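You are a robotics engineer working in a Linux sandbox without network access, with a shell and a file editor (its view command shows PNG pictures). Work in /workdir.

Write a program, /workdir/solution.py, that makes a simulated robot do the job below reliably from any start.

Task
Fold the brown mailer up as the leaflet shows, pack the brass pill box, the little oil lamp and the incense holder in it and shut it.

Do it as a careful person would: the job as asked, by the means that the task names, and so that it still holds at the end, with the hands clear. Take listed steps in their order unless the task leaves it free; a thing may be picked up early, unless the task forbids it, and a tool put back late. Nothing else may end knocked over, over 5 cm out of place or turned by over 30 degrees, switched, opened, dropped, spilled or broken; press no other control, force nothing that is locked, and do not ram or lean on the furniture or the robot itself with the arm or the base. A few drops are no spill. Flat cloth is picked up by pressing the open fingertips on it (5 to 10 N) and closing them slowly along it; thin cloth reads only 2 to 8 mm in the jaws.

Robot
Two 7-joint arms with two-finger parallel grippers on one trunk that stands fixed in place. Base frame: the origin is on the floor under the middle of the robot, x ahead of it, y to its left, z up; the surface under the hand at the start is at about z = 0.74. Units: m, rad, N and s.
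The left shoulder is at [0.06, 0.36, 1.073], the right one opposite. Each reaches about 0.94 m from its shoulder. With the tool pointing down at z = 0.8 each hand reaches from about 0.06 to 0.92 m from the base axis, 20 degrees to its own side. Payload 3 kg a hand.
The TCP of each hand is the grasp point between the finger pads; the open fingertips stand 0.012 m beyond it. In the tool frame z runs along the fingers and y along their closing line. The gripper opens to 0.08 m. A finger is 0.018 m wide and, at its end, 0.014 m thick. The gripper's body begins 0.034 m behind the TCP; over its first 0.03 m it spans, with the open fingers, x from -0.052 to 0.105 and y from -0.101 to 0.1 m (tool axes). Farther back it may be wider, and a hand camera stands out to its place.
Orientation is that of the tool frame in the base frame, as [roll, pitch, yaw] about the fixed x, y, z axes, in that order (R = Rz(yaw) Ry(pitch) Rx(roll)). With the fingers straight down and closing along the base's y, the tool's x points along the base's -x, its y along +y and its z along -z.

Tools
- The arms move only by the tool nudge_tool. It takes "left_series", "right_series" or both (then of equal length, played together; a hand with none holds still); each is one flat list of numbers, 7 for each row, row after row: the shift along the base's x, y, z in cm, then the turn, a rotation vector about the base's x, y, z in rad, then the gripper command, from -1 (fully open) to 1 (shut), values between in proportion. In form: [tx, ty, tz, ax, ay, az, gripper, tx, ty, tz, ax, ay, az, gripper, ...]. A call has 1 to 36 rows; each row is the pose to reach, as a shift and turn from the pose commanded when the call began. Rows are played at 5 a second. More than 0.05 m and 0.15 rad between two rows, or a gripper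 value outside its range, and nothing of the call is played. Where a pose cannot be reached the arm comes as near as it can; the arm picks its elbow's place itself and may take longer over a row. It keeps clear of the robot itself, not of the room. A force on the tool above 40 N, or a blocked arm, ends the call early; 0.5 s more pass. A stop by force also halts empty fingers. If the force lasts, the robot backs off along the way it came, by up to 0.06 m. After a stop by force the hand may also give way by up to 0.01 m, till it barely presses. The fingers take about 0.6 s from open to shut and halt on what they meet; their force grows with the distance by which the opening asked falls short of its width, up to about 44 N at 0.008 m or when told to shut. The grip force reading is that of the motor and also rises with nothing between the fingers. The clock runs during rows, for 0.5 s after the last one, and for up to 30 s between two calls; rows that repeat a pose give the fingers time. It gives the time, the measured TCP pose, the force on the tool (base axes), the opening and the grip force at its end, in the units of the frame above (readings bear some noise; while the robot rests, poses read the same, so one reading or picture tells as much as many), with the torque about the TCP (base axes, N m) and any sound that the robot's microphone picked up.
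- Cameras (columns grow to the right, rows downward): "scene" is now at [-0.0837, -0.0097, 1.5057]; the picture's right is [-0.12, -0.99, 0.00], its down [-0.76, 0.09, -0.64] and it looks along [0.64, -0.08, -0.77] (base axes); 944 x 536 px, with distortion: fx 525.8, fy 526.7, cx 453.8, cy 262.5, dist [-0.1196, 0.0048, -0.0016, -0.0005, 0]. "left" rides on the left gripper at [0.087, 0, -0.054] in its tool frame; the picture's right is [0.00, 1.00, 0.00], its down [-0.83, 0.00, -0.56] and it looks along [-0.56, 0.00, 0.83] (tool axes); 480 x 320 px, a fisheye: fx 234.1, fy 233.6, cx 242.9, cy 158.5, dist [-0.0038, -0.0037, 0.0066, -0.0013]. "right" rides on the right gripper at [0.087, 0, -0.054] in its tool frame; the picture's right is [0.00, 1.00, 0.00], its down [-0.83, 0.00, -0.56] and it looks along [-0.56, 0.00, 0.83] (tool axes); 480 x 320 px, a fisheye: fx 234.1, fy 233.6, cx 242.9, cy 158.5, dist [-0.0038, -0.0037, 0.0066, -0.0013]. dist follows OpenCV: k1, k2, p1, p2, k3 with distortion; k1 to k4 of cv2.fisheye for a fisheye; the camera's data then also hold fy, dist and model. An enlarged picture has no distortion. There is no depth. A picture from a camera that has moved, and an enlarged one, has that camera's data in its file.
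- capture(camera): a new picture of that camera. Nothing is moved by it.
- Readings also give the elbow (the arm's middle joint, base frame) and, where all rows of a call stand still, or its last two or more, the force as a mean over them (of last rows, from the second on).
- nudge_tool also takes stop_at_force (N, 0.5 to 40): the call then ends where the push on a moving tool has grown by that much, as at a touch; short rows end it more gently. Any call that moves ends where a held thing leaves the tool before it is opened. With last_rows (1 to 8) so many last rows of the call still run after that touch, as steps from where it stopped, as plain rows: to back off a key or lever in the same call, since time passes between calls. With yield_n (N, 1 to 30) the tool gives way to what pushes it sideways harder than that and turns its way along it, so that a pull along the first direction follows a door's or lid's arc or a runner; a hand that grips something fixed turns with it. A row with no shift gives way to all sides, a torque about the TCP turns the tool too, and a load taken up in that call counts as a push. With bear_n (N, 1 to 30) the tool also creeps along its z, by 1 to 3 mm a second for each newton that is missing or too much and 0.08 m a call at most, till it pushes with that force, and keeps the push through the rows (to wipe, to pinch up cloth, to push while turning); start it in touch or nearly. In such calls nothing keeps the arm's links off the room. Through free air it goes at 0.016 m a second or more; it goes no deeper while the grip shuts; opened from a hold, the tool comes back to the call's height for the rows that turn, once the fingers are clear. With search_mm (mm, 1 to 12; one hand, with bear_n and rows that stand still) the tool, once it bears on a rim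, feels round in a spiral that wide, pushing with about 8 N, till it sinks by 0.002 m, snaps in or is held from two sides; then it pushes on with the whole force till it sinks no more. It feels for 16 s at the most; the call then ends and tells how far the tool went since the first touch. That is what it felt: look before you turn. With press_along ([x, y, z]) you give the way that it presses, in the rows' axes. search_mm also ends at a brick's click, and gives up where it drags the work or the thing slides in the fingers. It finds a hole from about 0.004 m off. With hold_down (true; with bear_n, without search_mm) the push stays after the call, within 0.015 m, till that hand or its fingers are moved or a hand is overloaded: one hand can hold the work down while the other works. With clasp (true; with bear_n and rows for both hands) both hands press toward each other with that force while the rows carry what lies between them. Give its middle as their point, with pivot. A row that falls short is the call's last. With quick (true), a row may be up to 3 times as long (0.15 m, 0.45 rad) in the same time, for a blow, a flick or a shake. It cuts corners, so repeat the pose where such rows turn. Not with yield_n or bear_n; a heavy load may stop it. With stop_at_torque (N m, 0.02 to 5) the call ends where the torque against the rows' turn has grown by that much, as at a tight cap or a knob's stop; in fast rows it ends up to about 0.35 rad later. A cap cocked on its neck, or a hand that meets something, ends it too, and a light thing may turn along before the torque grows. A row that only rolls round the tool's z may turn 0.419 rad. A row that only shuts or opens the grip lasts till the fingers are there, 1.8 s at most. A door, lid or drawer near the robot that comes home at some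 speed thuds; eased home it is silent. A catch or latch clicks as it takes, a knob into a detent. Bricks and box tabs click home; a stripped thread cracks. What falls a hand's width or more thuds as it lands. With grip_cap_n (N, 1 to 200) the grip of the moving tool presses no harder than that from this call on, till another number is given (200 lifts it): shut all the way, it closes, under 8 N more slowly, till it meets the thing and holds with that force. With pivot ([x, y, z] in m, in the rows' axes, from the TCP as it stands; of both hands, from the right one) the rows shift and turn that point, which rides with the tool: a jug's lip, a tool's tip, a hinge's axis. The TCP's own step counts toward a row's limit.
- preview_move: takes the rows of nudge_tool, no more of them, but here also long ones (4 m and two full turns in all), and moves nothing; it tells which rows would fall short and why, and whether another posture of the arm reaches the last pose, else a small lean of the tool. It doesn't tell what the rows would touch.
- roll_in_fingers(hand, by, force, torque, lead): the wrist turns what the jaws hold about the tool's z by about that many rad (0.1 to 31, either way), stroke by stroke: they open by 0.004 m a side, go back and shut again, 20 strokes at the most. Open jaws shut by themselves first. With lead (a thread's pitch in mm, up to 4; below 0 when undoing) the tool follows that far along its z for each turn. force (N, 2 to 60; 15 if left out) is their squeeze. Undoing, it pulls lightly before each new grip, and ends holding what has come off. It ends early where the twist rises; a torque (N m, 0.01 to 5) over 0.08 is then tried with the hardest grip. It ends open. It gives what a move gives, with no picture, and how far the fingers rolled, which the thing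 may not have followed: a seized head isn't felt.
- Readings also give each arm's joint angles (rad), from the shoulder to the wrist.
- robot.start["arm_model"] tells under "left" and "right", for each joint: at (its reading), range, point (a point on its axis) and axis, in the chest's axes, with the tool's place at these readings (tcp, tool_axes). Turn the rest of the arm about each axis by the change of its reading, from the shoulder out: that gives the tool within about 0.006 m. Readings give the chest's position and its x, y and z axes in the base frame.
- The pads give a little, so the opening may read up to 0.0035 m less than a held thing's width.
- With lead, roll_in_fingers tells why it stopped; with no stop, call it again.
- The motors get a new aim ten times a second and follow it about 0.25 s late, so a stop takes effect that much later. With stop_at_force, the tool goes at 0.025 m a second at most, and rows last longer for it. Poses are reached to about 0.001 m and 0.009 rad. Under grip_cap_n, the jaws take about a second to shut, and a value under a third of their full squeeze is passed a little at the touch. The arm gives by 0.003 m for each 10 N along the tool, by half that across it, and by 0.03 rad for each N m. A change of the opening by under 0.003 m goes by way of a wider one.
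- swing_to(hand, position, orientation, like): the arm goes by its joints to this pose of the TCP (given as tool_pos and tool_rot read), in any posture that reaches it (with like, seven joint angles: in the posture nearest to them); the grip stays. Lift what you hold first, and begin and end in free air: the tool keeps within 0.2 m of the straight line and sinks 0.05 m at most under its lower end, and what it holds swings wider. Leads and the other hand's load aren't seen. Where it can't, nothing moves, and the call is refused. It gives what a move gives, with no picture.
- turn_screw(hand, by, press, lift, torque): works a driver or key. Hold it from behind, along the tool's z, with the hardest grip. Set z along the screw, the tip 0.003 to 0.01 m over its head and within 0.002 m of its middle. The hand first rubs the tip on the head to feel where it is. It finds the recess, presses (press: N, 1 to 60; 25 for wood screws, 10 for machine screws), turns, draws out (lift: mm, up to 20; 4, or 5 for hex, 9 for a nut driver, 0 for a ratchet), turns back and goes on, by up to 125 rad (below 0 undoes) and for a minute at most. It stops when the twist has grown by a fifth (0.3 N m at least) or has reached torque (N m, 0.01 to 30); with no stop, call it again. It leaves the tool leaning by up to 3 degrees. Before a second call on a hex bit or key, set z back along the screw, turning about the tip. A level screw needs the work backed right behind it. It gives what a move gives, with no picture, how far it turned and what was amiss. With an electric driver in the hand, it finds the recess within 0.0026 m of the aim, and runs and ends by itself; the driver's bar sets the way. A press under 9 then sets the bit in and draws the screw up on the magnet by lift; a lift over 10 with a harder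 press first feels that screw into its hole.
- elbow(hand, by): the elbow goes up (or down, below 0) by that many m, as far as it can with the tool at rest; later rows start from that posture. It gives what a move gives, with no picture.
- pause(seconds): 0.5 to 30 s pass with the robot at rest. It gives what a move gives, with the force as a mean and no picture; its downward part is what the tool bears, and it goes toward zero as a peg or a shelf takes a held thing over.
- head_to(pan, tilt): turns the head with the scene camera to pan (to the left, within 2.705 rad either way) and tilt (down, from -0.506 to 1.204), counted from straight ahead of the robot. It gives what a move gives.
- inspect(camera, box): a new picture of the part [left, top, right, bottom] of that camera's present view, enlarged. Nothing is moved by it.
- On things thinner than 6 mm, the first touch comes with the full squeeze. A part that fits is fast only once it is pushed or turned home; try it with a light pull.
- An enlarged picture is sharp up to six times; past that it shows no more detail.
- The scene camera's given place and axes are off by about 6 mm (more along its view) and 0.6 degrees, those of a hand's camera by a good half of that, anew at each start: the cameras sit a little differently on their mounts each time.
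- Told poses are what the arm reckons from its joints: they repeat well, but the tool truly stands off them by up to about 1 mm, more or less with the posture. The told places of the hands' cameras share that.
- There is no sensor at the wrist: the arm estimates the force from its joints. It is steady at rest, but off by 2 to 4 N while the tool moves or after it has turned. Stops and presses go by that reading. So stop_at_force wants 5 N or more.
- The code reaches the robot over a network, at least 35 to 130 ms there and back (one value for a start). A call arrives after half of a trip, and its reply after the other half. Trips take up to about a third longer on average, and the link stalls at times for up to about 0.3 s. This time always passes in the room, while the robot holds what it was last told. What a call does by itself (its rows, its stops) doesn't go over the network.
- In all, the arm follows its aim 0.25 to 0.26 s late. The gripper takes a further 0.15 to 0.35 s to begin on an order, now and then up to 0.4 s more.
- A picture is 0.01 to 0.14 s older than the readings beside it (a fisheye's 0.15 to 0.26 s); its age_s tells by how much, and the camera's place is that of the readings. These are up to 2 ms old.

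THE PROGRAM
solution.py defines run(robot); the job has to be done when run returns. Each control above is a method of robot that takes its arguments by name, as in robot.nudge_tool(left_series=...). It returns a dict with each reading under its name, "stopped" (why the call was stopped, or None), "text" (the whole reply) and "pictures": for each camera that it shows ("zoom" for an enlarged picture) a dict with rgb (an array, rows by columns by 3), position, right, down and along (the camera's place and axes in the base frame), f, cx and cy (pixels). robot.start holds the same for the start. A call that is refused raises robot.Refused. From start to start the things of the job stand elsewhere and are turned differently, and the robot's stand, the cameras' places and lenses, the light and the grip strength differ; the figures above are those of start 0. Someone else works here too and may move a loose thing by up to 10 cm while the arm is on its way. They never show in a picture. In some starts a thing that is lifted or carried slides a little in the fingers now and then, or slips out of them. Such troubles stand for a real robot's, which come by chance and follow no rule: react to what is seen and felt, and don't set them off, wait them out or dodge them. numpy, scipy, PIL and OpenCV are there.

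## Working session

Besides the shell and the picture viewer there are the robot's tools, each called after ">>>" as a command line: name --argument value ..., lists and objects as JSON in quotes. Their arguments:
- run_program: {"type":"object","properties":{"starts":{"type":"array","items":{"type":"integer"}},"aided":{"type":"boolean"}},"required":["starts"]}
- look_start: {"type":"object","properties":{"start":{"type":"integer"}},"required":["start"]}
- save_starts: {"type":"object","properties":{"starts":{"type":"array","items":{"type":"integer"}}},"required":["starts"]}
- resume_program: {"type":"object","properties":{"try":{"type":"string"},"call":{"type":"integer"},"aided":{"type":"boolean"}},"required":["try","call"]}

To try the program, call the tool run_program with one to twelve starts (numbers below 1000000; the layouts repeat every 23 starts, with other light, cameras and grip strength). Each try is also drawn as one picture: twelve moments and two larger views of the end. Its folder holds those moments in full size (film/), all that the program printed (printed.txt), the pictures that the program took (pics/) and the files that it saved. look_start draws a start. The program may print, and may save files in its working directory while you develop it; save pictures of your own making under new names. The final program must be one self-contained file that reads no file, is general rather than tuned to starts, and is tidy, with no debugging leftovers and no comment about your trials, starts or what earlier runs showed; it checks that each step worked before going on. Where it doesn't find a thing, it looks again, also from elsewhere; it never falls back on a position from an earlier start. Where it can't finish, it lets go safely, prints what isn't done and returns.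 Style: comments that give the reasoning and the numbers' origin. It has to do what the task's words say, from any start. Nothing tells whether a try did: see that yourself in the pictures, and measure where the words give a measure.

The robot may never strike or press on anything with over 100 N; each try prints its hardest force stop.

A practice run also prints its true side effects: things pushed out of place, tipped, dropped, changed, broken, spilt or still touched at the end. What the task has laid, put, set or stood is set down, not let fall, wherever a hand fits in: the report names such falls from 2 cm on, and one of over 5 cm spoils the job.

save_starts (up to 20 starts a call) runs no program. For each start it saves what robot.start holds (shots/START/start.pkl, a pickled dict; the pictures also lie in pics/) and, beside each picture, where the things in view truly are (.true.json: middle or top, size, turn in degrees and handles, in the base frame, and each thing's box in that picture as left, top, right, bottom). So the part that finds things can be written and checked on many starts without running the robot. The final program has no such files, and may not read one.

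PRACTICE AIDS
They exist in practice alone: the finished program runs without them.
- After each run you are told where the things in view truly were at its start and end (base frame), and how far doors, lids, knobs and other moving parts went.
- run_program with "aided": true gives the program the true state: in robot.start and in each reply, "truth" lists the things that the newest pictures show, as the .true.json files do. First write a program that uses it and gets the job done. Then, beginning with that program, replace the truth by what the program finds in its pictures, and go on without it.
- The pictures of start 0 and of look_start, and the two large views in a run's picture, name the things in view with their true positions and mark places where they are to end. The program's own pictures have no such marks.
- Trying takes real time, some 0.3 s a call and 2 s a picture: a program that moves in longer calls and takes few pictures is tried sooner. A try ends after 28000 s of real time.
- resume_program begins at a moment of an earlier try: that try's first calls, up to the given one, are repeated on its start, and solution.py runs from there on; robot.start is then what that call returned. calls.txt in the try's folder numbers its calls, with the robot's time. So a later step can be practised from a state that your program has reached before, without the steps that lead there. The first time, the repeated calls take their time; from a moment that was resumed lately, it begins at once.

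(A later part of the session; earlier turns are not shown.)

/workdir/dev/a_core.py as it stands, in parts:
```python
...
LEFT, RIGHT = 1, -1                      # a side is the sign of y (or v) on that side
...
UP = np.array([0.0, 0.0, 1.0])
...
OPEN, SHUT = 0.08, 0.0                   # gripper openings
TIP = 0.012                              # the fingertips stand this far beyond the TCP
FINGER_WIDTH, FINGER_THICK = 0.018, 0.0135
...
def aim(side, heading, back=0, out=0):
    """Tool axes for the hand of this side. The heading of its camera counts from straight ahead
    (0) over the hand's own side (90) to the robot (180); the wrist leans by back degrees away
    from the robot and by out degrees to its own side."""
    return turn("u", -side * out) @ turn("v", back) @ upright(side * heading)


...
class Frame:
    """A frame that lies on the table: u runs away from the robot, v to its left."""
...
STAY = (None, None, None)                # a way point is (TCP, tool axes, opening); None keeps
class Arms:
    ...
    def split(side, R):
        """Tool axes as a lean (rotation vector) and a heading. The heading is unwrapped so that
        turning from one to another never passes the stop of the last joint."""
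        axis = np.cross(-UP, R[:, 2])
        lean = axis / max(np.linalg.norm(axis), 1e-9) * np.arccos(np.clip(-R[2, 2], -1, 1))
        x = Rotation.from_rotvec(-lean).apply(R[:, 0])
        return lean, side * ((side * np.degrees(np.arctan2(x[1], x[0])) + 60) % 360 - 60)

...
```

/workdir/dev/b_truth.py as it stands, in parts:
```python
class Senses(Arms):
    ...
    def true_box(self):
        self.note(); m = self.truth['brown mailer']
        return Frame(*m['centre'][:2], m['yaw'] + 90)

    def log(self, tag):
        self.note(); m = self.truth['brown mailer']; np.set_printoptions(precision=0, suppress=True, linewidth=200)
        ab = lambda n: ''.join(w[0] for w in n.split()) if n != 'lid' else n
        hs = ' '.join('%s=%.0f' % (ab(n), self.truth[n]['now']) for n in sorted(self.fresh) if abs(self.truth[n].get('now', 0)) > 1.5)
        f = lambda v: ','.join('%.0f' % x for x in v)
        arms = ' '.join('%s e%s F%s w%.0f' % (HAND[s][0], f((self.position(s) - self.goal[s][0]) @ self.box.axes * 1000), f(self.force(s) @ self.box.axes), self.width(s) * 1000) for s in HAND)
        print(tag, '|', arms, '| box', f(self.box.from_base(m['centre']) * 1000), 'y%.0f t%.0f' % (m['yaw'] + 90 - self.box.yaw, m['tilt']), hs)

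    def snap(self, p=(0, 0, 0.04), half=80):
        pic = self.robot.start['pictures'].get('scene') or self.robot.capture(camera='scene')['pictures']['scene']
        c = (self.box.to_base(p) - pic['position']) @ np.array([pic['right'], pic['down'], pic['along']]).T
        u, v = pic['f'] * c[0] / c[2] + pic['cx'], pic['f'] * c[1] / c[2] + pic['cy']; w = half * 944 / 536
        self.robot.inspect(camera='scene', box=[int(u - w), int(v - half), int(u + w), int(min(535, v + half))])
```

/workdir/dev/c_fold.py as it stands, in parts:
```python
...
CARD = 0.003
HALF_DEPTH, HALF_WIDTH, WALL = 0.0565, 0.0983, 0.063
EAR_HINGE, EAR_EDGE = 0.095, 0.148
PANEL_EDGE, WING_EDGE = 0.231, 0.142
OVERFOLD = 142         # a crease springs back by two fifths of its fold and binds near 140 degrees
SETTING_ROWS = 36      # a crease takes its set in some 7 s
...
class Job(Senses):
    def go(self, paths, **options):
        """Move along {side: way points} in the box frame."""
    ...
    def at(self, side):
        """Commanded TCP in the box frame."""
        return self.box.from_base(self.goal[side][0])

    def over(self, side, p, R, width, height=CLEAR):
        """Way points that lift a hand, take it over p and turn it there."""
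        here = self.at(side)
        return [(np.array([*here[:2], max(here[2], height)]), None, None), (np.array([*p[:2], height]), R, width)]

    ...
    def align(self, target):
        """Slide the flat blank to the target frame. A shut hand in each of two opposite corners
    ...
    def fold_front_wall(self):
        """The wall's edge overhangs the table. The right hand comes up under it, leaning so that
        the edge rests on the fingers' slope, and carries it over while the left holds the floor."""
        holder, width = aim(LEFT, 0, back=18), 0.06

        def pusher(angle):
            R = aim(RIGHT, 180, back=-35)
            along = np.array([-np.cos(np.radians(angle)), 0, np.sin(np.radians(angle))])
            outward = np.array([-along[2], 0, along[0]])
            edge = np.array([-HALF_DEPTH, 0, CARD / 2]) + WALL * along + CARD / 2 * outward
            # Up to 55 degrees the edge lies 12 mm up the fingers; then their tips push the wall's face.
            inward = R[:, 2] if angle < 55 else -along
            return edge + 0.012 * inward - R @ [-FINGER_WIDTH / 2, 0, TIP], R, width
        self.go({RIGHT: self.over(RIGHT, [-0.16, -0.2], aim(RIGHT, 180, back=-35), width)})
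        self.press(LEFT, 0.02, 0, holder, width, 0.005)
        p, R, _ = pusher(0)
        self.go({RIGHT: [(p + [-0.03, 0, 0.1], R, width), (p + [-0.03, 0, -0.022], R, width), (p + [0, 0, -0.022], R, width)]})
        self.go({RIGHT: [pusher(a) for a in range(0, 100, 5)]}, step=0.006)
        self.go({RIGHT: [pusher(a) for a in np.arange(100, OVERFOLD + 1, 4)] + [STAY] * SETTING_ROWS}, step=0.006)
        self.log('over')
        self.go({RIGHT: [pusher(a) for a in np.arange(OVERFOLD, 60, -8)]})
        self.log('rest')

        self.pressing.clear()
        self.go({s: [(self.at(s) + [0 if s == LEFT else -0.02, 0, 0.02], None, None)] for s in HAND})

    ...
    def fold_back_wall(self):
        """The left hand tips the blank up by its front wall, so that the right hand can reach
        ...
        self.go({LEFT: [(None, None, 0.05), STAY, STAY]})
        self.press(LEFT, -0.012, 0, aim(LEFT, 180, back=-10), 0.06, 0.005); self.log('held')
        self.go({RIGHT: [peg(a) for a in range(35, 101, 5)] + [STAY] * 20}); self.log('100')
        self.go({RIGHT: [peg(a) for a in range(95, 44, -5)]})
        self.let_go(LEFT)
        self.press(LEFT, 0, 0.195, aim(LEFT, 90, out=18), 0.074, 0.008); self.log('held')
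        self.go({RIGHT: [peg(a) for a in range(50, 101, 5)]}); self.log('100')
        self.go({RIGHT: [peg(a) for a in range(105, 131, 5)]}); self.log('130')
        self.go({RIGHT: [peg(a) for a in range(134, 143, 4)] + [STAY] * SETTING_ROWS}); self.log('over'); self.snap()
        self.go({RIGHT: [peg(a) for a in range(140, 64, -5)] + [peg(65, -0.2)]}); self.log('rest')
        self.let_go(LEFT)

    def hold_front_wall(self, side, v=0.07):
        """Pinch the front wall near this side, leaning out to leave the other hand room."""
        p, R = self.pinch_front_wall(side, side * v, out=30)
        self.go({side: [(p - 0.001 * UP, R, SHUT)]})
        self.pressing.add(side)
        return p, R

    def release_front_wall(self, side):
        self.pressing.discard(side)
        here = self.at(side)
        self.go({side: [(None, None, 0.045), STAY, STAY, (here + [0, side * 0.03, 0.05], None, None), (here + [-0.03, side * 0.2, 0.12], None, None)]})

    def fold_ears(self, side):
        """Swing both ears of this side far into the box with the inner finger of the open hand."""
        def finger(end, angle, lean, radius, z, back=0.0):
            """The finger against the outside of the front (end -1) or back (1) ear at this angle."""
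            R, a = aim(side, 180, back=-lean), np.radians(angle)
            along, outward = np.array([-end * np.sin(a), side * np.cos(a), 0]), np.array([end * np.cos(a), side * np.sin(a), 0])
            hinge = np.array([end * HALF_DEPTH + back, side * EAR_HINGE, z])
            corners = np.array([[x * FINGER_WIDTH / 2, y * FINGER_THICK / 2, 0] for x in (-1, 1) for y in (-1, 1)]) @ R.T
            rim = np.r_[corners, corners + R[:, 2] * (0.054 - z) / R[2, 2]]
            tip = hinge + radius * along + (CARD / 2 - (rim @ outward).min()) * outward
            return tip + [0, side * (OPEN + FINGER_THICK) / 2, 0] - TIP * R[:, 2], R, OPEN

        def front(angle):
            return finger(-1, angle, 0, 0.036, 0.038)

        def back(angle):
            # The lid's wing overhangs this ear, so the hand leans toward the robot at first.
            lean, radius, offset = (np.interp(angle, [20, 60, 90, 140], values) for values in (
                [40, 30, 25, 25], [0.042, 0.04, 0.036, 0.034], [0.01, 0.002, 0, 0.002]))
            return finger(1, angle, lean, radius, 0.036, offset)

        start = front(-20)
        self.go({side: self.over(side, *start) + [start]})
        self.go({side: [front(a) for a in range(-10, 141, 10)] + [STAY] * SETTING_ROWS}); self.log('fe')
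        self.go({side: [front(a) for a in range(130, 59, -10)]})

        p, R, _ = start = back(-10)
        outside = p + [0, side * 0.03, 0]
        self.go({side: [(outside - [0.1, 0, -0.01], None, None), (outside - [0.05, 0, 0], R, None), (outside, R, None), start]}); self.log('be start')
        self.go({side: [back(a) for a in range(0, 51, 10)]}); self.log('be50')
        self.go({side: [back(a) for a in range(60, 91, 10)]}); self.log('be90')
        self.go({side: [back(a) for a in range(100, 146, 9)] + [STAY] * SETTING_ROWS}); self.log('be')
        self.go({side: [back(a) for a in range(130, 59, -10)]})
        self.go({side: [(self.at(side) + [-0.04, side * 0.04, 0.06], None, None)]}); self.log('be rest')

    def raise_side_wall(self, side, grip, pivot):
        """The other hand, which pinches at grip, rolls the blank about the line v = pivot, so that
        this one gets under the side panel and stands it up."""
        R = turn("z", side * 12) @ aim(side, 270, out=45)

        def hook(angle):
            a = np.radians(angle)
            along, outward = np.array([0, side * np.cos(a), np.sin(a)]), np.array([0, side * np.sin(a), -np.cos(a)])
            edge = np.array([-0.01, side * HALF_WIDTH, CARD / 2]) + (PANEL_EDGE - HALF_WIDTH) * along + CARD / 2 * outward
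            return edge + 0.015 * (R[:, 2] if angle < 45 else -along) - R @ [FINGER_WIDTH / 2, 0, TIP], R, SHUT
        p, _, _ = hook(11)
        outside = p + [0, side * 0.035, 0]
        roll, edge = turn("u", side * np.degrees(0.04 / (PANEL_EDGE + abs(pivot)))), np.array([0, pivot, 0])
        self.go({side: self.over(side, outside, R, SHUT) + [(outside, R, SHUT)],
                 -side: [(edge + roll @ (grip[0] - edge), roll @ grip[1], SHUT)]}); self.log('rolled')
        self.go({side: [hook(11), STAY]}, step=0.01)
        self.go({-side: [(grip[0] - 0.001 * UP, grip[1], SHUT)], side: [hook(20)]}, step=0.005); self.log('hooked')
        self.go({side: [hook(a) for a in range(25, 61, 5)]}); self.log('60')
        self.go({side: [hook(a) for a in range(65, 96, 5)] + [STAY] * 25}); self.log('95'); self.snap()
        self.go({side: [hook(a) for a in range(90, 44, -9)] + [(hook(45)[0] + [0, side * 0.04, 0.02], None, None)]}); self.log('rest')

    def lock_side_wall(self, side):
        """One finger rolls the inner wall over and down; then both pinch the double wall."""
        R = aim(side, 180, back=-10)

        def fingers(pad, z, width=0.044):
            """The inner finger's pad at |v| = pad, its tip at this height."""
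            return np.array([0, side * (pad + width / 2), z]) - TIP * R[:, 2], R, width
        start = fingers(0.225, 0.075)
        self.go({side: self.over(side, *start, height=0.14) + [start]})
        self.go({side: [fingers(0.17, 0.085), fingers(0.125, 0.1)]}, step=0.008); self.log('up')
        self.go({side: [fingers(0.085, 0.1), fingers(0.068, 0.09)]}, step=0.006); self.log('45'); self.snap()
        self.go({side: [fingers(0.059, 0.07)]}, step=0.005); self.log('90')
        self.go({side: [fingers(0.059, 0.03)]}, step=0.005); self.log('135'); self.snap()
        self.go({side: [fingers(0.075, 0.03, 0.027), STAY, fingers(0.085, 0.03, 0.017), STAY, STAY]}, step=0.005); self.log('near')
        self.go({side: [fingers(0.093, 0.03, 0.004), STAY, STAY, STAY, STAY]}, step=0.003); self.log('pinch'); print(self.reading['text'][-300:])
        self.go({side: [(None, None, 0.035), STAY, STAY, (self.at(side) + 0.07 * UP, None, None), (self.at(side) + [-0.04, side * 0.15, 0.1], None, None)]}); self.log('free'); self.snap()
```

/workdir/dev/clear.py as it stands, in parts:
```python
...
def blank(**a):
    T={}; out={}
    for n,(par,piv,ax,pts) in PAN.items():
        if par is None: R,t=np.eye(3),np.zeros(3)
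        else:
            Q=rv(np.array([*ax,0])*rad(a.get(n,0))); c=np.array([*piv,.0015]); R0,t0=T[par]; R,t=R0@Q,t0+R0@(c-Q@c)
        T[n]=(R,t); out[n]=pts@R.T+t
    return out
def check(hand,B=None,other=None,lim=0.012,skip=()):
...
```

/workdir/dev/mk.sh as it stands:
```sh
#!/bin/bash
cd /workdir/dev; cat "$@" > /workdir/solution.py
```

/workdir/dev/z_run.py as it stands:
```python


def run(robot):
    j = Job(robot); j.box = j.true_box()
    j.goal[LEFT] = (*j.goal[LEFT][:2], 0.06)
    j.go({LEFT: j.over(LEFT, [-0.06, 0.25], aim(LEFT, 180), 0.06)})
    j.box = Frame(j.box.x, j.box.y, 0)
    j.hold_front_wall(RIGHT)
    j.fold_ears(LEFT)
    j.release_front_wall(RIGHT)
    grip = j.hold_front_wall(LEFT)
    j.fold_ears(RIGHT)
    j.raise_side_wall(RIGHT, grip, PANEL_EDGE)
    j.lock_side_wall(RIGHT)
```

>>> run_program --starts '[9]' --aided true

```text
start 9: the program ran to its end; ended at 301 s after 53 calls; force stops 0; side effects: none; picture: runs/029_start9/film.png
truly, at the start (base frame, m): brown mailer middle [0.574, 0.016, 0.741], turned -95.0 degrees; brass pill box middle [0.748, 0.362, 0.751], turned 105.0 degrees; brown mailer inside top [0.578, 0.016, 0.743], turned -95.0 degrees; little oil lamp middle [0.58, -0.299, 0.75], turned 128.0 degrees; incense holder middle [0.791, -0.204, 0.751], turned 92.0 degrees; brown mailer right inner wall middle [0.557, -0.182, 0.741], turned to 0.0 degrees (shut 90.0, open 0.0); brown mailer left inner wall middle [0.592, 0.215, 0.741], turned to 0.0 degrees (shut 90.0, open 0.0); brown mailer right wall top middle [0.56, -0.148, 0.741], turned to 0.0 degrees (shut 90.0, open 0.0); brown mailer left wall top middle [0.589, 0.181, 0.741], turned to 0.0 degrees (shut 90.0, open 0.0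); brown mailer right back ear middle [0.65, -0.111, 0.741], turned to 0.0 degrees (shut 90.0, open 0.0); brown mailer right outer wall middle [0.563, -0.113, 0.741], turned to -0.0 degrees (shut 90.0, open 0.0); brown mailer left outer wall middle [0.586, 0.146, 0.741], turned to -0.0 degrees (shut 90.0, open 0.0); brown mailer left back ear middle [0.671, 0.128, 0.741], turned to 0.0 degrees (shut 90.0, open 0.0); brown mailer right lid wing middle [0.739, -0.109, 0.741], turned to 0.0 degrees (shut 90.0, open 0.0); brown mailer left front ear middle [0.498, 0.143, 0.741], turned to -0.0 degrees (shut 90.0, open 0.0); brown mailer right front ear middle [0.477, -0.096, 0.741], turned to -0.0 degrees (shut 90.0, open 0.0)
truly, at the end (base frame, m): brown mailer middle [0.545, 0.0, 0.742], turned -90.0 degrees; brass pill box middle [0.748, 0.362, 0.751], turned 105.0 degrees; brown mailer inside top [0.549, 0.0, 0.743], turned -90.0 degrees; little oil lamp middle [0.58, -0.299, 0.75], turned 128.0 degrees; incense holder middle [0.791, -0.204, 0.751], turned 92.0 degrees; brown mailer front wall middle [0.49, 0.0, 0.773], turned to 93.8 degrees (shut 90.0, open 0.0); brown mailer back wall middle [0.633, 0.0, 0.741], turned to 0.0 degrees (shut 90.0, open 0.0); brown mailer right front ear middle [0.475, -0.115, 0.773], turned to -36.3 degrees (shut 90.0, open 0.0); brown mailer left front ear middle [0.476, 0.115, 0.773], turned to -36.3 degrees (shut 90.0, open 0.0); brown mailer right outer wall middle [0.544, -0.13, 0.742], turned to 0.0 degrees (shut 90.0, open 0.0); brown mailer left outer wall middle [0.545, 0.13, 0.742], turned to 0.0 degrees (shut 90.0, open 0.0); brown mailer right back ear middle [0.631, -0.12, 0.742], turned to 0.1 degrees (shut 90.0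, open 0.0); brown mailer left back ear middle [0.632, 0.12, 0.742], turned to 0.0 degrees (shut 90.0, open 0.0); brown mailer lid middle [0.719, 0.0, 0.742], turned to 0.0 degrees (shut 90.0, open 0.0); brown mailer right wall top middle [0.544, -0.165, 0.742], turned to -0.0 degrees (shut 90.0, open 0.0); brown mailer left wall top middle [0.545, 0.165, 0.742], turned to 0.0 degrees (shut 90.0, open 0.0)
truly, parts that move: brown mailer right inner wall turns from 90 (shut) to 0 (open) degrees: 0 at the start, 0 to 0 on the way, 0 at the end; brown mailer left inner wall turns from 90 (shut) to 0 (open) degrees: 0 at the start, 0 to 0 on the way, -0 at the end; brown mailer right wall top turns from 90 (shut) to 0 (open) degrees: 0 at the start, 0 to 0 on the way, -0 at the end; brown mailer left wall top turns from 90 (shut) to 0 (open) degrees: 0 at the start, 0 to 0.1 on the way, 0 at the end; brown mailer right back ear turns from 90 (shut) to 0 (open) degrees: 0 at the start, 0 to 0.2 on the way, 0.1 at the end; brown mailer right outer wall turns from 90 (shut) to 0 (open) degrees: -0 at the start, -0 to 0.3 on the way, 0 at the end; brown mailer left outer wall turns from 90 (shut) to 0 (open) degrees: -0 at the start, -0 to 0.3 on the way, 0 at the end; brown mailer left back ear turns from 90 (shut) to 0 (open) degrees: 0 at the start, 0 to 0 on the way, 0 at the end
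aligned | l e-0,0,0 F-2,-3,-2 w0 r e-0,0,-1 F-0,0,-2 w0 | box 1,0,1 y0 t0 
over | l e3,-0,5 F-1,-2,12 w60 r e-0,-0,2 F-2,-2,3 w60 | box 4,0,1 y0 t0 fw=136 lfe=-2 rfe=-2
rest | l e3,-0,5 F-2,-2,13 w60 r e-0,-0,0 F-1,-0,-2 w60 | box 4,0,1 y0 t0 fw=80
over 142 7 | l e3,-0,5 F-1,-2,13 w60 r e-1,-0,2 F-4,-3,5 w60 | box 4,0,1 y0 t0 fw=138 lfe=-6 rfe=-6
rest | l e3,-0,5 F-2,-2,13 w60 r e-0,0,0 F-1,-2,-0 w60 | box 4,0,1 y0 t0 fw=82
over 142 28 | l e3,-0,5 F-1,-2,14 w60 r e-1,-0,2 F-5,-0,5 w60 | box 4,0,1 y0 t0 fw=138 lfe=-5 rfe=-5
rest | l e3,-0,5 F-2,-2,13 w60 r e0,0,0 F-1,-1,-1 w60 | box 4,0,1 y0 t0 fw=82
over 142 84 | l e3,-0,5 F-1,-1,13 w60 r e-1,0,1 F-6,-0,3 w60 | box 4,0,1 y0 t0 fw=138 lfe=-6 rfe=-6
rest | l e3,-0,5 F-1,-1,13 w60 r e0,1,0 F-1,-1,-1 w60 | box 4,0,1 y0 t0 fw=82
over 142 0 | l e3,-0,5 F-1,-1,13 w60 r e-1,0,1 F-5,-3,3 w60 | box 4,0,1 y0 t0 fw=138 lfe=-5 rfe=-5
rest | l e3,-0,5 F-1,-0,13 w60 r e0,-0,-0 F-0,-2,0 w60 | box 4,0,1 y0 t0 fw=82
over 142 0 | l e3,-0,5 F-1,-0,13 w60 r e-1,-0,2 F-6,-1,4 w60 | box 4,0,1 y0 t0 fw=137 lfe=-5 rfe=-5
rest | l e3,-0,5 F-2,-0,13 w60 r e0,0,-0 F-1,-1,-1 w60 | box 4,0,1 y0 t0 fw=82
over 150 7 | l e2,-0,5 F-0,-0,13 w60 r e-1,-0,3 F-6,-0,8 w60 | box 4,0,1 y0 t0 fw=144 lfe=-22 rfe=-22
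rest | l e2,-0,5 F-1,-1,13 w60 r e0,0,-0 F-1,-0,0 w60 | box 4,0,1 y0 t0 fw=86 lfe=-9 rfe=-9
over 158 7 | l e3,-0,5 F1,-2,11 w60 r e-3,-0,6 F-11,-2,17 w60 | box 4,0,1 y0 t0 fw=150 lfe=-40 rfe=-40
rest | l e3,-0,5 F0,-1,11 w60 r e-0,0,0 F-2,-1,-1 w60 | box 4,0,1 y0 t0 fw=89 lfe=-19 rfe=-19
over 166 7 | l e3,-0,5 F4,-2,10 w60 r e-3,0,9 F-15,-4,24 w60 | box 4,0,1 y0 t0 fw=157 lfe=-66 rfe=-66
rest | l e3,-0,5 F-1,1,12 w60 r e0,1,0 F-1,0,-1 w60 | box 4,0,1 y0 t0 fw=94 lfe=-36 rfe=-36
later | l e3,-0,5 F-1,0,11 w60 r e0,0,-0 F-1,-0,-1 w60 | box 4,0,1 y0 t0 fw=94 lfe=-36 rfe=-36
```

```bash
cd /workdir/dev
./mk.sh a_core.py b_truth.py c_fold.py z_run.py
cat > t.py <<'E'
exec(open('/workdir/dev/clear.py').read())
import importlib.util; sp=importlib.util.spec_from_file_location('S','/workdir/solution.py'); S=importlib.util.module_from_spec(sp); sp.loader.exec_module(S)
side=-1
def finger(end, angle, lean, radius, z, back=0.0, out=0):
    R, a = S.aim(side, 180, back=-lean), np.radians(angle)
    along, outward = np.array([-end * np.sin(a), side * np.cos(a), 0]), np.array([end * np.cos(a), side * np.sin(a), 0])
    hinge = np.array([end * .0565 + back, side * .095, z])
    corners = np.array([[x * .009, y * .00675, 0] for x in (-1, 1) for y in (-1, 1)]) @ R.T
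    rim = np.r_[corners, corners + R[:, 2] * (0.054 - z) / R[2, 2]]
    tip = hinge + radius * along + (.0015 - (rim @ outward).min()) * outward
    return tip + [0, side * (.04675+out), 0] - .012 * R[:, 2], R, .08
for bw in (71,77):
  for e,lean,r,z,bk in ((-10,40,.042,.036,.01),(-10,35,.05,.034,.015),(-10,30,.052,.03,.015),(0,30,.052,.03,.02),(0,30,.05,.03,.012)):
    h=finger(1,e,lean,r,z,bk); print(bw,e,lean,r,(h[0]*1000).round(),check(h,blank(fw=90,bw=bw,rfe=80,rbe=0,rw=5)))
print('peg')
side=1
for out,z,v in ((70,.05,.075),(75,.06,.075),(80,.075,.075),(80,.085,.08)):
  for bw in (74,90):
    R=S.aim(side,270,out=out); tip=np.array([.0565+z/np.tan(np.radians(bw))+.017,v,z]); h=(tip-.012*R[:,2],R,0.)
    Rr=S.aim(-1,180,back=-10)
    print(out,z,bw,check(h,blank(fw=89,bw=bw,lfe=80,lbe=80),other=(np.array([0,-.088,.03])-.012*Rr[:,2],Rr,.025)))
E
python t.py
```

```text
71 -10 40 0.042 [  90. -179.   45.] shank2+/rbe=-5 body/rw=-3 shank+/rbe=-1 shank2+/rw=-1 body/lid=-0 tip+/rbe=6 cam/row=6 cam/rwt=6 cam/riw=6 cam/table=9 block/rw=11
71 -10 35 0.05 [  97. -187.   44.] body/rw=-10 body/lid=-4 shank2+/rbe=-2 shank2+/rw=3 shank+/rbe=5 body/bw=7 body/rbe=9
71 -10 30 0.052 [  98. -189.   40.] body/rw=-14 body/lid=-2 shank2+/rbe=-1 body/bw=4 body/rbe=6 shank2+/rw=8 shank+/rbe=8
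71 0 30 0.052 [  94. -194.   40.] body/rw=-10 shank2+/rbe=-2 body/lid=3 shank+/rbe=4 body/bw=6 body/rbe=8 shank2+/rw=9 tip+/rbe=11
71 0 30 0.05 [  86. -192.   40.] body/rw=-5 shank2+/rbe=-4 shank+/rbe=-3 body/lid=1 tip+/rbe=3 shank2+/rw=8 body/bw=10 body/rbe=12
77 -10 40 0.042 [  90. -179.   45.] body/rw=-9 body/lid=-7 shank2+/rbe=-5 shank2+/rw=0 shank+/rbe=4 cam/row=6 cam/rwt=6 cam/riw=6 body/bw=7 body/rbe=8 cam/table=9 block/rw=11 tip+/rbe=11
77 -10 35 0.05 [  97. -187.   44.] body/rw=-16 body/lid=-4 shank2+/rbe=1 body/bw=2 body/rbe=4 shank2+/rw=9 shank+/rbe=11
77 -10 30 0.052 [  98. -189.   40.] body/rw=-20 body/lid=-2 body/bw=-1 body/rbe=1 shank2+/rbe=3 wrist/rw=10
77 0 30 0.052 [  94. -194.   40.] body/rw=-16 shank2+/rbe=1 body/bw=2 body/lid=3 body/rbe=3 shank+/rbe=9
77 0 30 0.05 [  86. -192.   40.] body/rw=-11 shank2+/rbe=-5 body/lid=1 shank+/rbe=1 body/bw=6 body/rbe=7 tip+/rbe=7 shank2+/rw=9
peg
70 0.05 74 cam/lw=-11 brk/lw=-10 body/lw=-7 shank+/bw=-6 shank+/lbe=-6 shank2+/lw=-4 shank+/lw=-3 tip+/lw=-1 tip+/lid=-1 tip+/bw=-1 shank+/lid=-1 shank2+/lbe=1 tip+/lbe=2 shank2+/bw=3 cam/lid=7 shank2+/lid=7 cam/tf=9 shank2-/lw=11 tip-/lid=11 tip-/lw=11
70 0.05 90 cam/lw=-7 body/lw=-5 shank+/lbe=-5 shank+/bw=-5 shank2+/lw=-2 shank+/lid=-1 shank+/lw=-0 brk/lw=0 shank2+/lbe=1 shank2+/bw=2 tip+/bw=2 tip+/lid=2 tip+/lbe=2 tip+/lw=3 cam/lid=5 shank2+/lid=8 cam/tf=9
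75 0.06 74 body/lw=-10 shank2+/lw=-8 brk/lw=-6 shank+/lw=-6 cam/lw=-5 shank+/bw=-3 shank+/lbe=-3 tip+/lw=-1 tip+/lid=-1 shank+/lid=1 tip+/bw=2 tip+/lbe=3 shank2+/lbe=4 shank2+/bw=6 shank2+/lid=9 tip-/lw=12 tip-/lid=12
75 0.06 90 body/lw=-7 cam/lw=-7 shank2+/lw=-6 shank+/lw=-5 shank+/bw=-4 shank+/lbe=-3 brk/lw=0 shank+/lid=1 tip+/bw=2 tip+/lid=2 tip+/lw=2 tip+/lbe=2 shank2+/lbe=4 shank2+/bw=5 shank2+/lid=9
80 0.075 74 body/lw=-13 shank2+/lw=-10 shank+/lw=-6 tip+/lw=-1 tip+/lid=-1 shank+/lid=2 brk/lw=2 shank+/bw=6 cam/lw=7 tip+/bw=7 shank+/lbe=8 shank2+/lbe=10 shank2+/bw=10 shank2+/lid=10 tip+/lbe=11 tip-/lw=12
80 0.075 90 body/lw=-11 shank2+/lw=-10 shank+/lw=-5 cam/lw=1 shank+/lid=2 tip+/lid=2 tip+/lw=2 brk/lw=2 tip+/bw=3 shank+/bw=4 shank+/lbe=6 tip+/lbe=7 shank2+/bw=9 shank2+/lbe=9 shank2+/lid=10
80 0.085 74 body/lw=-14 shank2+/lw=-10 shank+/lw=-5 tip+/lw=-1 tip+/lid=-0 shank+/lid=7 brk/lw=9
80 0.085 90 body/lw=-12 shank2+/lw=-10 shank+/lw=-5 tip+/lid=2 tip+/lw=2 shank+/lid=7 brk/lw=8 tip+/bw=11 cam/lw=12
```

```bash
cd /workdir/dev && python - <<'E'
s=open('c_fold.py').read()
i=s.index('    def fold_ears(self, side):'); k=s.index('    def raise_side_wall(')
s=s[:i]+'''    def fold_ears(self, side):
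        """Swing both ears of this side far into the box, each with one finger of the open hand."""
        def finger(end, R, toward, angle, radius, back=0.0):
            """The finger that lies toward the given direction, against the outside of the front
            (end -1) or back (1) ear at this angle."""
            a = np.radians(angle)
            along, outward = np.array([-end * np.sin(a), side * np.cos(a), 0]), np.array([end * np.cos(a), side * np.sin(a), 0])
            corners = np.array([[x * FINGER_WIDTH / 2, y * FINGER_THICK / 2, 0] for x in (-1, 1) for y in (-1, 1)]) @ R.T
            tip = np.array([end * HALF_DEPTH + back, side * EAR_HINGE, 0.04]) + radius * along + (CARD / 2 - (corners @ outward).min()) * outward
            return tip - R @ [0, np.sign(R[:, 1] @ toward) * (OPEN + FINGER_THICK) / 2, TIP], R, OPEN

        def front(angle):
            return finger(-1, aim(side, 180), [0, -side, 0], angle, 0.036)

        def back(angle):
            # The lid's wing overhangs this ear, so the hand leans out and passes beside the wing.
            return finger(1, aim(side, 90, out=28), [1, 0, 0], angle, 0.042, np.interp(angle, [0, 90], [0.012, 0.002]))

        start = front(-45)
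        self.go({side: self.over(side, *start) + [start]})
        self.go({side: [front(a) for a in range(-40, 141, 10)] + [STAY] * SETTING_ROWS}); self.log('fe')
        self.go({side: [front(a) for a in range(130, 59, -10)]})

        p, R, _ = start = back(-15)
        outside = p + [0, side * 0.045, 0]
        self.go({side: self.over(side, outside - [0.07, 0, 0], R, OPEN, 0.1) + [(outside, R, None), start]}); self.log('be start')
        self.go({side: [back(a) for a in range(-10, 51, 10)]}); self.log('be50')
        self.go({side: [back(a) for a in range(60, 91, 10)]}); self.log('be90')
        self.go({side: [back(a) for a in range(100, 141, 10)] + [STAY] * SETTING_ROWS}); self.log('be')
        self.go({side: [back(a) for a in range(130, 69, -10)]})
        self.go({side: [(self.at(side) + [0, side * 0.06, 0.06], None, None)]}); self.log('be rest')

'''+s[k:]
s=s.replace("[pusher(a) for a in np.arange(100, OVERFOLD + 1, 4)]","[pusher(a) for a in np.arange(100, 157, 4)]").replace("np.arange(OVERFOLD, 60, -8)","np.arange(150, 60, -8)")
i=s.index("        self.go({side: [fingers(0.085, 0.1)")
s=s[:i]+'''        self.go({side: [fingers(0.085, 0.1), fingers(0.068, 0.09), fingers(0.059, 0.07), fingers(0.059, 0.03)]}, step=0.006); self.log('135')
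        self.go({side: [fingers(0.068, 0.03, 0.032), STAY, STAY]}, step=0.005); self.log('near')
        self.release_front_wall(-side); self.log('released')
        R_prop = aim(-side, 90, out=30)
        prop = lambda angle: (np.array([HALF_DEPTH + 0.21 * np.cos(np.radians(angle)) + 0.017, -side * 0.055, 0.208 * np.sin(np.radians(angle))]) - TIP * R_prop[:, 2], R_prop, SHUT)
        outside = prop(64)[0] - [0, side * 0.14, 0]
        self.go({-side: [(outside - [0.15, 0, 0], R_prop, SHUT), (outside, None, None), prop(64)]}); self.log('behind')
        self.go({-side: [prop(a) for a in range(70, 96, 5)] + [STAY]}, step=0.01); self.log('propped')
        self.go({side: [fingers(0.078, 0.03, 0.023), STAY, fingers(0.085, 0.03, 0.016), STAY, STAY]}, step=0.005); self.log('nearer')
        self.go({side: [fingers(0.093, 0.03, 0.004), STAY, STAY, STAY, STAY]}, step=0.003); self.log('pinch'); print([l for l in self.reading['text'].split('\\n') if 'sound' in l or 'click' in l], list(self.reading))
        self.go({-side: [prop(75), (outside, None, None)]})
        self.go({side: [(None, None, 0.035), STAY, STAY, (self.at(side) + 0.07 * UP, None, None), (self.at(side) + [-0.04, side * 0.15, 0.1], None, None)]}); self.log('free'); self.snap()
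'''
open('c_fold.py','w').write(s)
E
cat > z_run.py <<'E'


def run(robot):
    j = Job(robot); j.box = j.true_box()
    j.align(Frame(0.447 + 0.1195 - 0.025, 0, 0)); j.log('aligned')
    j.fold_front_wall()
    j.fold_back_wall(); j.log('bw')
    j.go({LEFT: j.over(LEFT, [-0.06, 0.25], aim(LEFT, 180), 0.06)})
    j.hold_front_wall(RIGHT)
    j.fold_ears(LEFT)
    j.release_front_wall(RIGHT)
    grip = j.hold_front_wall(LEFT)
    j.fold_ears(RIGHT)
    j.raise_side_wall(RIGHT, grip, PANEL_EDGE)
    j.lock_side_wall(RIGHT)
E
sed -i 's/; self.snap()$//; ' c_fold.py; sed -i "s/self.log('free')/self.log('free'); self.snap()/" c_fold.py
./mk.sh a_core.py b_truth.py c_fold.py z_run.py
cat > t.py <<'E'
exec(open('/workdir/dev/clear.py').read())
import importlib.util; sp=importlib.util.spec_from_file_location('S','/workdir/solution.py'); S=importlib.util.module_from_spec(sp); sp.loader.exec_module(S)
side=-1
def finger(end, R, toward, angle, radius, back=0.0):
    a = np.radians(angle)
    along, outward = np.array([-end * np.sin(a), side * np.cos(a), 0]), np.array([end * np.cos(a), side * np.sin(a), 0])
    corners = np.array([[x * .009, y * .00675, 0] for x in (-1, 1) for y in (-1, 1)]) @ R.T
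    tip = np.array([end * .0565 + back, side * .095, 0.04]) + radius * along + (.0015 - (corners @ outward).min()) * outward
    return tip - R @ [0, np.sign(R[:, 1] @ toward) * .04675, .012], R, .08
for e,bw in ((-15,72),(0,74),(30,78),(50,82),(60,84),(70,85),(90,85),(110,82),(138,78)):
    h=finger(1,S.aim(side,90,out=28),[1,0,0],e,.042,np.interp(e,[0,90],[.012,.002])); print(e,(h[0]*1000).round(),check(h,blank(fw=90,bw=bw,rfe=81,rbe=max(e,0),rw=5),other=(np.array([-.0565,.07,.05]),S.aim(1,90,out=30),0.003),lim=.008))
E
python t.py
```

```text
-15 [  42. -139.   51.] body/rw=4 tip-/rbe=7
0 [  30. -143.   51.] tip-/rbe=-3 shank-/rbe=6
30 [   7. -143.   51.] tip-/rbe=0 shank-/rbe=6
50 [  -8. -137.   51.] tip-/rbe=1 body/rw=4
60 [ -15. -132.   51.] body/rw=-0 tip-/rbe=1
70 [ -22. -126.   51.] body/rw=-6 tip-/rbe=0
90 [ -30. -110.   51.] body/rw=-11 tip-/rbe=0
110 [-32. -97.  51.] body/rw=-6 tip-/rbe=2 body/lid=6 shank-/rbe=8
138 [-25. -77.  51.] body/rw=-6 body/lid=-3 tip-/rbe=5 tip+/fw=7
```

```bash
cd /workdir/dev && sed -i 's/S.aim(side,90,out=28),\[1,0,0\],e,.042/S.aim(side,90,back=-10,out=28),[1,0,0],e,.044/; s/side \* .095, 0.04\]/side * .095, 0.043]/' t.py && python t.py
sed -i 's/aim(side, 90, out=28), \[1, 0, 0\], angle, 0.042, np.interp(angle, \[0, 90\], \[0.012, 0.002\])/aim(side, 90, back=-10, out=28), [1, 0, 0], angle, 0.044, np.interp(angle, [0, 90], [0.012, 0.004])/; s/side \* EAR_HINGE, 0.04\]/side * EAR_HINGE, 0.043]/' c_fold.py; ./mk.sh a_core.py b_truth.py c_fold.py z_run.py
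```

```text
-15 [  41. -137.   46.] body/rw=4 tip-/rbe=6
0 [  29. -141.   46.] tip-/rbe=-4
30 [   5. -141.   46.] tip-/rbe=-1 shank-/rbe=7
50 [ -11. -134.   46.] tip-/rbe=1 body/rw=4
60 [ -18. -129.   46.] body/rw=-0 tip-/rbe=1
70 [ -25. -123.   46.] body/rw=-6 tip-/rbe=1
90 [ -34. -107.   46.] body/rw=-0 tip-/rbe=1
110 [-35. -92.  46.] tip-/rbe=2 body/rw=5 tip-/rfe=7
138 [-28. -72.  46.] body/fw=1 body/rfe=3 body/rw=4 tip-/rbe=5 tip+/fw=7
```

>>> run_program --starts '[9]' --aided true

```text
start 9: the program crashed; ended at 280 s after 80 calls; force stops 0; side effects: mailer right side is still touched; mailer right inner is still touched; picture: runs/030_start9/film.png
truly, at the start (base frame, m): brown mailer middle [0.574, 0.016, 0.741], turned -95.0 degrees; brass pill box middle [0.748, 0.362, 0.751], turned 105.0 degrees; brown mailer inside top [0.578, 0.016, 0.743], turned -95.0 degrees; little oil lamp middle [0.58, -0.299, 0.75], turned 128.0 degrees; incense holder middle [0.791, -0.204, 0.751], turned 92.0 degrees; brown mailer right inner wall middle [0.557, -0.182, 0.741], turned to 0.0 degrees (shut 90.0, open 0.0); brown mailer left inner wall middle [0.592, 0.215, 0.741], turned to 0.0 degrees (shut 90.0, open 0.0); brown mailer right wall top middle [0.56, -0.148, 0.741], turned to 0.0 degrees (shut 90.0, open 0.0); brown mailer left wall top middle [0.589, 0.181, 0.741], turned to 0.0 degrees (shut 90.0, open 0.0); brown mailer right back ear middle [0.65, -0.111, 0.741], turned to 0.0 degrees (shut 90.0, open 0.0); brown mailer right outer wall middle [0.563, -0.113, 0.741], turned to -0.0 degrees (shut 90.0, open 0.0); brown mailer left outer wall middle [0.586, 0.146, 0.741], turned to -0.0 degrees (shut 90.0, open 0.0);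 brown mailer left back ear middle [0.671, 0.128, 0.741], turned to 0.0 degrees (shut 90.0, open 0.0); brown mailer right lid wing middle [0.739, -0.109, 0.741], turned to 0.0 degrees (shut 90.0, open 0.0); brown mailer left front ear middle [0.498, 0.143, 0.741], turned to -0.0 degrees (shut 90.0, open 0.0); brown mailer right front ear middle [0.477, -0.096, 0.741], turned to -0.0 degrees (shut 90.0, open 0.0)
truly, at the end (base frame, m): brown mailer middle [0.542, -0.006, 0.742], turned -88.0 degrees; brass pill box middle [0.748, 0.362, 0.751], turned 105.0 degrees; brown mailer inside top [0.546, -0.006, 0.743], turned -88.0 degrees; little oil lamp middle [0.58, -0.299, 0.75], turned 128.0 degrees; incense holder middle [0.791, -0.204, 0.751], turned 92.0 degrees; brown mailer right inner wall middle [0.544, -0.079, 0.79], turned to 103.3 degrees (shut 90.0, open 0.0); brown mailer right wall top middle [0.544, -0.104, 0.808], turned to 29.1 degrees (shut 90.0, open 0.0); brown mailer right outer wall middle [0.544, -0.105, 0.773], turned to 88.9 degrees (shut 90.0, open 0.0); brown mailer right front ear middle [0.512, -0.102, 0.773], turned to 89.4 degrees (shut 90.0, open 0.0); brown mailer right back ear middle [0.589, -0.1, 0.779], turned to 89.0 degrees (shut 90.0, open 0.0); brown mailer front wall middle [0.484, -0.008, 0.773], turned to 88.1 degrees (shut 90.0, open 0.0); brown mailer right lid wing middle [0.629, -0.114, 0.855], turned to 4.4 degrees (shut 90.0, open 0.0); brown mailer back wall middle [0.61, -0.004, 0.771], turned to 67.2 degrees (shut 90.0, open 0.0); brown mailer lid middle [0.628, -0.004, 0.854], turned to 17.6 degrees (shut 90.0, open 0.0); brown mailer left lid wing middle [0.607, 0.098, 0.856], turned to 49.2 degrees (shut 90.0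, open 0.0); brown mailer left front ear middle [0.506, 0.092, 0.772], turned to 81.7 degrees (shut 90.0, open 0.0)
truly, parts that move: brown mailer right inner wall turns from 90 (shut) to 0 (open) degrees: 0 at the start, 0 to 111.8 on the way, 103.3 at the end; brown mailer left inner wall turns from 90 (shut) to 0 (open) degrees: 0 at the start, 0 to 1.1 on the way, 1 at the end; brown mailer right wall top turns from 90 (shut) to 0 (open) degrees: 0 at the start, 0 to 34.8 on the way, 29.1 at the end; brown mailer left wall top turns from 90 (shut) to 0 (open) degrees: 0 at the start, -0.6 to 1.2 on the way, 1 at the end; brown mailer right back ear turns from 90 (shut) to 0 (open) degrees: 0 at the start, -1.4 to 127.9 on the way, 89 at the end; brown mailer right outer wall turns from 90 (shut) to 0 (open) degrees: -0 at the start, -0 to 90 on the way, 88.9 at the end; brown mailer left outer wall turns from 90 (shut) to 0 (open) degrees: -0 at the start, -1 to 4.4 on the way, 0.6 at the end; brown mailer left back ear turns from 90 (shut) to 0 (open) degrees: 0 at the start, -1.9 to 126.9 on the way, 74.2 at the end
4,2,-2 w0 | box 1,0,2 y0 t0 bw=66 fw=90 lbe=74 lfe=82 rfe=86 row=48
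up | l e0,0,0 F-2,-1,2 w3 r e-0,0,0 F0,-0,-1 w44 | box 1,1,2 y0 t0 fw=90 lbe=74 lfe=82 rbe=84 rfe=89 riw=10 rlw=4 row=78 rwt=11
135 | l e0,0,0 F-2,-0,2 w3 r e1,3,7 F-1,2,12 w44 | box 2,1,1 y0 t0 bw=67 fw=90 lbe=74 lfe=82 rbe=91 rfe=90 riw=99 row=90 rwt=35
near | l e0,-0,0 F-2,-2,2 w3 r e1,3,6 F-1,3,11 w37 | box 2,0,1 y0 t0 bw=67 fw=90 lbe=74 lfe=82 rbe=89 rfe=90 riw=109 row=89 rwt=28
released | l e-0,0,0 F-3,-2,3 w45 r e1,3,6 F-2,1,11 w37 | box 1,0,1 y0 t0 bw=67 fw=90 lbe=74 lfe=82 rbe=89 rfe=90 riw=110 rlw=4 row=89 rwt=27
behind | l e1,1,0 F-2,-0,2 w0 r e1,2,6 F-2,2,10 w37 | box 1,0,1 y0 t0 bw=67 fw=89 llw=49 rbe=89 rfe=90 riw=110 rlw=4 row=89 rwt=27
propped | l e0,0,0 F-1,0,4 w0 r e0,2,8 F-4,-2,17 w36 | box -0,0,1 y1 t0 bw=67 fw=89 llw=49 lid=37 rbe=89 rfe=90 riw=111 rlw=4 row=89 rwt=26 tf=4
nearer | l e0,0,-0 F-1,-0,3 w0 r e2,4,12 F-4,4,20 w32 | box 1,-5,1 y1 t0 bw=67 fw=89 llw=49 lid=37 rbe=89 rfe=90 riw=112 rlw=4 row=89 rwt=26 tf=4
pinch | l e0,0,-0 F-1,-0,3 w0 r e2,5,13 F-4,5,23 w31 | box 1,-5,1 y1 t0 bw=67 fw=89 llw=49 lid=37 rbe=89 rfe=90 riw=112 rlw=4 row=89 rwt=25 tf=4
[] ['stopped', 'text', 'time', 'left_tool_pos', 'left_tool_rot', 'left_contact_force', 'left_mean force', 'left_torque', 'left_gripper_width', 'left_gripper_force', 'left_joint angles', 'left_elbow', 'right_tool_pos', 'right_tool_rot', 'right_contact_force', 'right_mean force', 'right_torque', 'right_gripper_width', 'right_gripper_force', 'right_joint angles', 'right_elbow', "right joints allow a turn about the tool's z of", 'chest position', 'chest axes', 'head pan, tilt', 'truth', 'pictures']
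Traceback (most recent call last):
  File "solution.py", line 412, in run
    j.lock_side_wall(RIGHT)
    ~~~~~~~~~~~~~~~~^^^^^^^
  File "solution.py", line 397, in lock_side_wall
    self.go({side: [(None, None, 0.035), STAY, STAY, (self.at(side) + 0.07 * UP, None, None), (self.at(side) + [-0.04, side * 0.15, 0.1], None, None)]}); self.log('free'); self.snap()
    ~~~~~~~^^^^^^^^^^^^^^^^^^^^^^^^^^^^^^^^^^^^^^^^^^^^^^^^^^^^^^^^^^^^^^^^^^^^^^^^^^^^^^^^^^^^^^^^^^^^^^^^^^^^^^^^^^^^^^^^^^^^^^^^^^^^^^^^^^^^^^^^^^^^^
  File "solution.py", line 194, in go
    raise Failed(why)
<run_path>.Failed: a pose is out of reach
```

```bash
cd /workdir/dev && head -34 ../runs/030_start9/printed.txt | sed 's/| l e.*| box/|/' ; cut -c1-60 ../runs/030_start9/calls.txt | awk '{printf "%s:%s ",$1,$2}'
```

```text
aligned | 1,0,1 y0 t0 
over | 5,0,1 y0 t0 fw=147 lfe=-28 rfe=-28
rest | 5,0,1 y0 t0 fw=87 lfe=-13 rfe=-13
pinched | 1,0,2 y0 t0 fw=90 lfe=-13 rfe=-13
peg | -1,0,18 y1 t17 fw=106 lfe=-13 rfe=-13 rlw=4
held | -0,1,2 y2 t1 bw=22 fw=86 lfe=-13 lid=7 rfe=-13 rlw=18
100 | -0,1,1 y2 t0 bw=94 fw=86 lfe=-13 lid=7 rfe=-13 rlw=15
held | -2,1,2 y1 t0 bw=47 lfe=-13 rlw=7
100 | -2,1,5 y1 t2 lfe=-13 low=2 lid=3 rlw=15
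130 | -2,1,10 y1 t4 lbe=-2 lfe=-13 low=2 rfe=-13 rlw=14
over | -3,1,2 y1 t0 lbe=-2 lfe=-13 rfe=-13 rlw=12
rest | -3,1,2 y1 t0 lfe=-13 rlw=7
bw | -3,1,1 y1 t0 lfe=-13 rlw=7
pinched | 1,-1,2 y0 t0 bw=75 fw=90 lfe=-12 rfe=-13 rlw=7
fe | 1,-1,1 y0 t0 fw=90 lfe=140 rfe=-13
be start | 1,0,2 y0 t0 fw=90 lfe=82 rfe=-13
be50 | -0,0,2 y0 t1 fw=91 lbe=35 lfe=82 rfe=-13
be90 | 2,-4,3 y-1 t1 fw=92 lbe=83 lfe=82 llw=38 rfe=-13
be | 2,-3,2 y-1 t0 bw=73 fw=90 lbe=127 lfe=82 llw=96 rfe=-13
be rest | 1,0,2 y0 t0 fw=90 lbe=74 lfe=82 llw=56 rfe=-13
pinched | 1,0,2 y0 t0 bw=70 fw=90 lbe=74 lfe=82 llw=55 rfe=-13
fe | 1,0,2 y0 t0 fw=90 lbe=74 lfe=82 rfe=138 rlw=4
be start | 1,0,2 y0 t0 fw=90 lbe=74 lfe=82 rfe=80 rlw=4
be50 | -0,0,2 y-1 t0 fw=90 lbe=74 lfe=82 rbe=49 rfe=80 rlw=4
be90 | 1,1,2 y0 t0 fw=90 lbe=74 lfe=82 rbe=88 rfe=80 rlw=4
be | 2,1,1 y0 t0 bw=69 fw=90 lbe=74 lfe=82 rbe=127 rfe=80
be rest | 1,0,2 y0 t0 bw=66 fw=90 lbe=74 lfe=82 rbe=63 rfe=80
rolled | 1,1,16 y0 t8 bw=66 fw=84 lbe=74 lfe=82 llw=49 low=4
hooked | 2,1,2 y0 t0 bw=66 fw=90 lbe=74 lfe=82 rbe=63 rfe=80 riw=6 row=13 rwt=7
60 | 1,1,2 y0 t0 fw=90 lbe=74 lfe=82 rbe=71 rfe=87 riw=7 rlw=4 row=54 rwt=8
95 | 1,1,2 y0 t0 fw=90 lbe=74 lfe=82 rbe=90 rfe=90 riw=6 rlw=4 row=90 rwt=7
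rest | 1,0,2 y0 t0 bw=66 fw=90 lbe=74 lfe=82 rfe=86 row=48
up | 1,1,2 y0 t0 fw=90 lbe=74 lfe=82 rbe=84 rfe=89 riw=10 rlw=4 row=78 rwt=11
135 | 2,1,1 y0 t0 bw=67 fw=90 lbe=74 lfe=82 rbe=91 rfe=90 riw=99 row=90 rwt=35
1:3.2 2:5.5 3:8.4 4:9.8 5:16.9 6:24.7 7:26.6 8:29.7 9:35.0 10:42.8 11:46.5 12:49.6 13:50.6 14:57.3 15:62.2 16:64.4 17:65.8 18:67.7 19:69.8 20:71.6 21:77.0 22:78.8 23:86.3 24:89.2 25:90.6 26:95.7 27:98.0 28:100.8 29:102.7 30:110.5 31:111.8 32:116.3 33:117.7 34:122.3 35:129.8 36:132.1 37:132.9 38:135.0 39:142.9 40:147.3 41:149.6 42:154.7 43:156.8 44:158.2 45:166.1 46:167.8 47:169.8 48:171.1 49:176.2 50:178.7 51:181.0 52:181.8 53:187.1 54:194.9 55:199.5 56:201.7 57:206.8 58:208.9 59:210.3 60:218.2 61:219.8 62:221.9 63:223.1 64:230.0 65:231.6 66:233.3 67:235.8 68:242.9 69:245.2 70:251.0 71:254.2 72:259.3 73:261.2 74:264.5 75:267.7 76:271.2 77:273.5 78:275.2 79:277.5 80:279.9 
```

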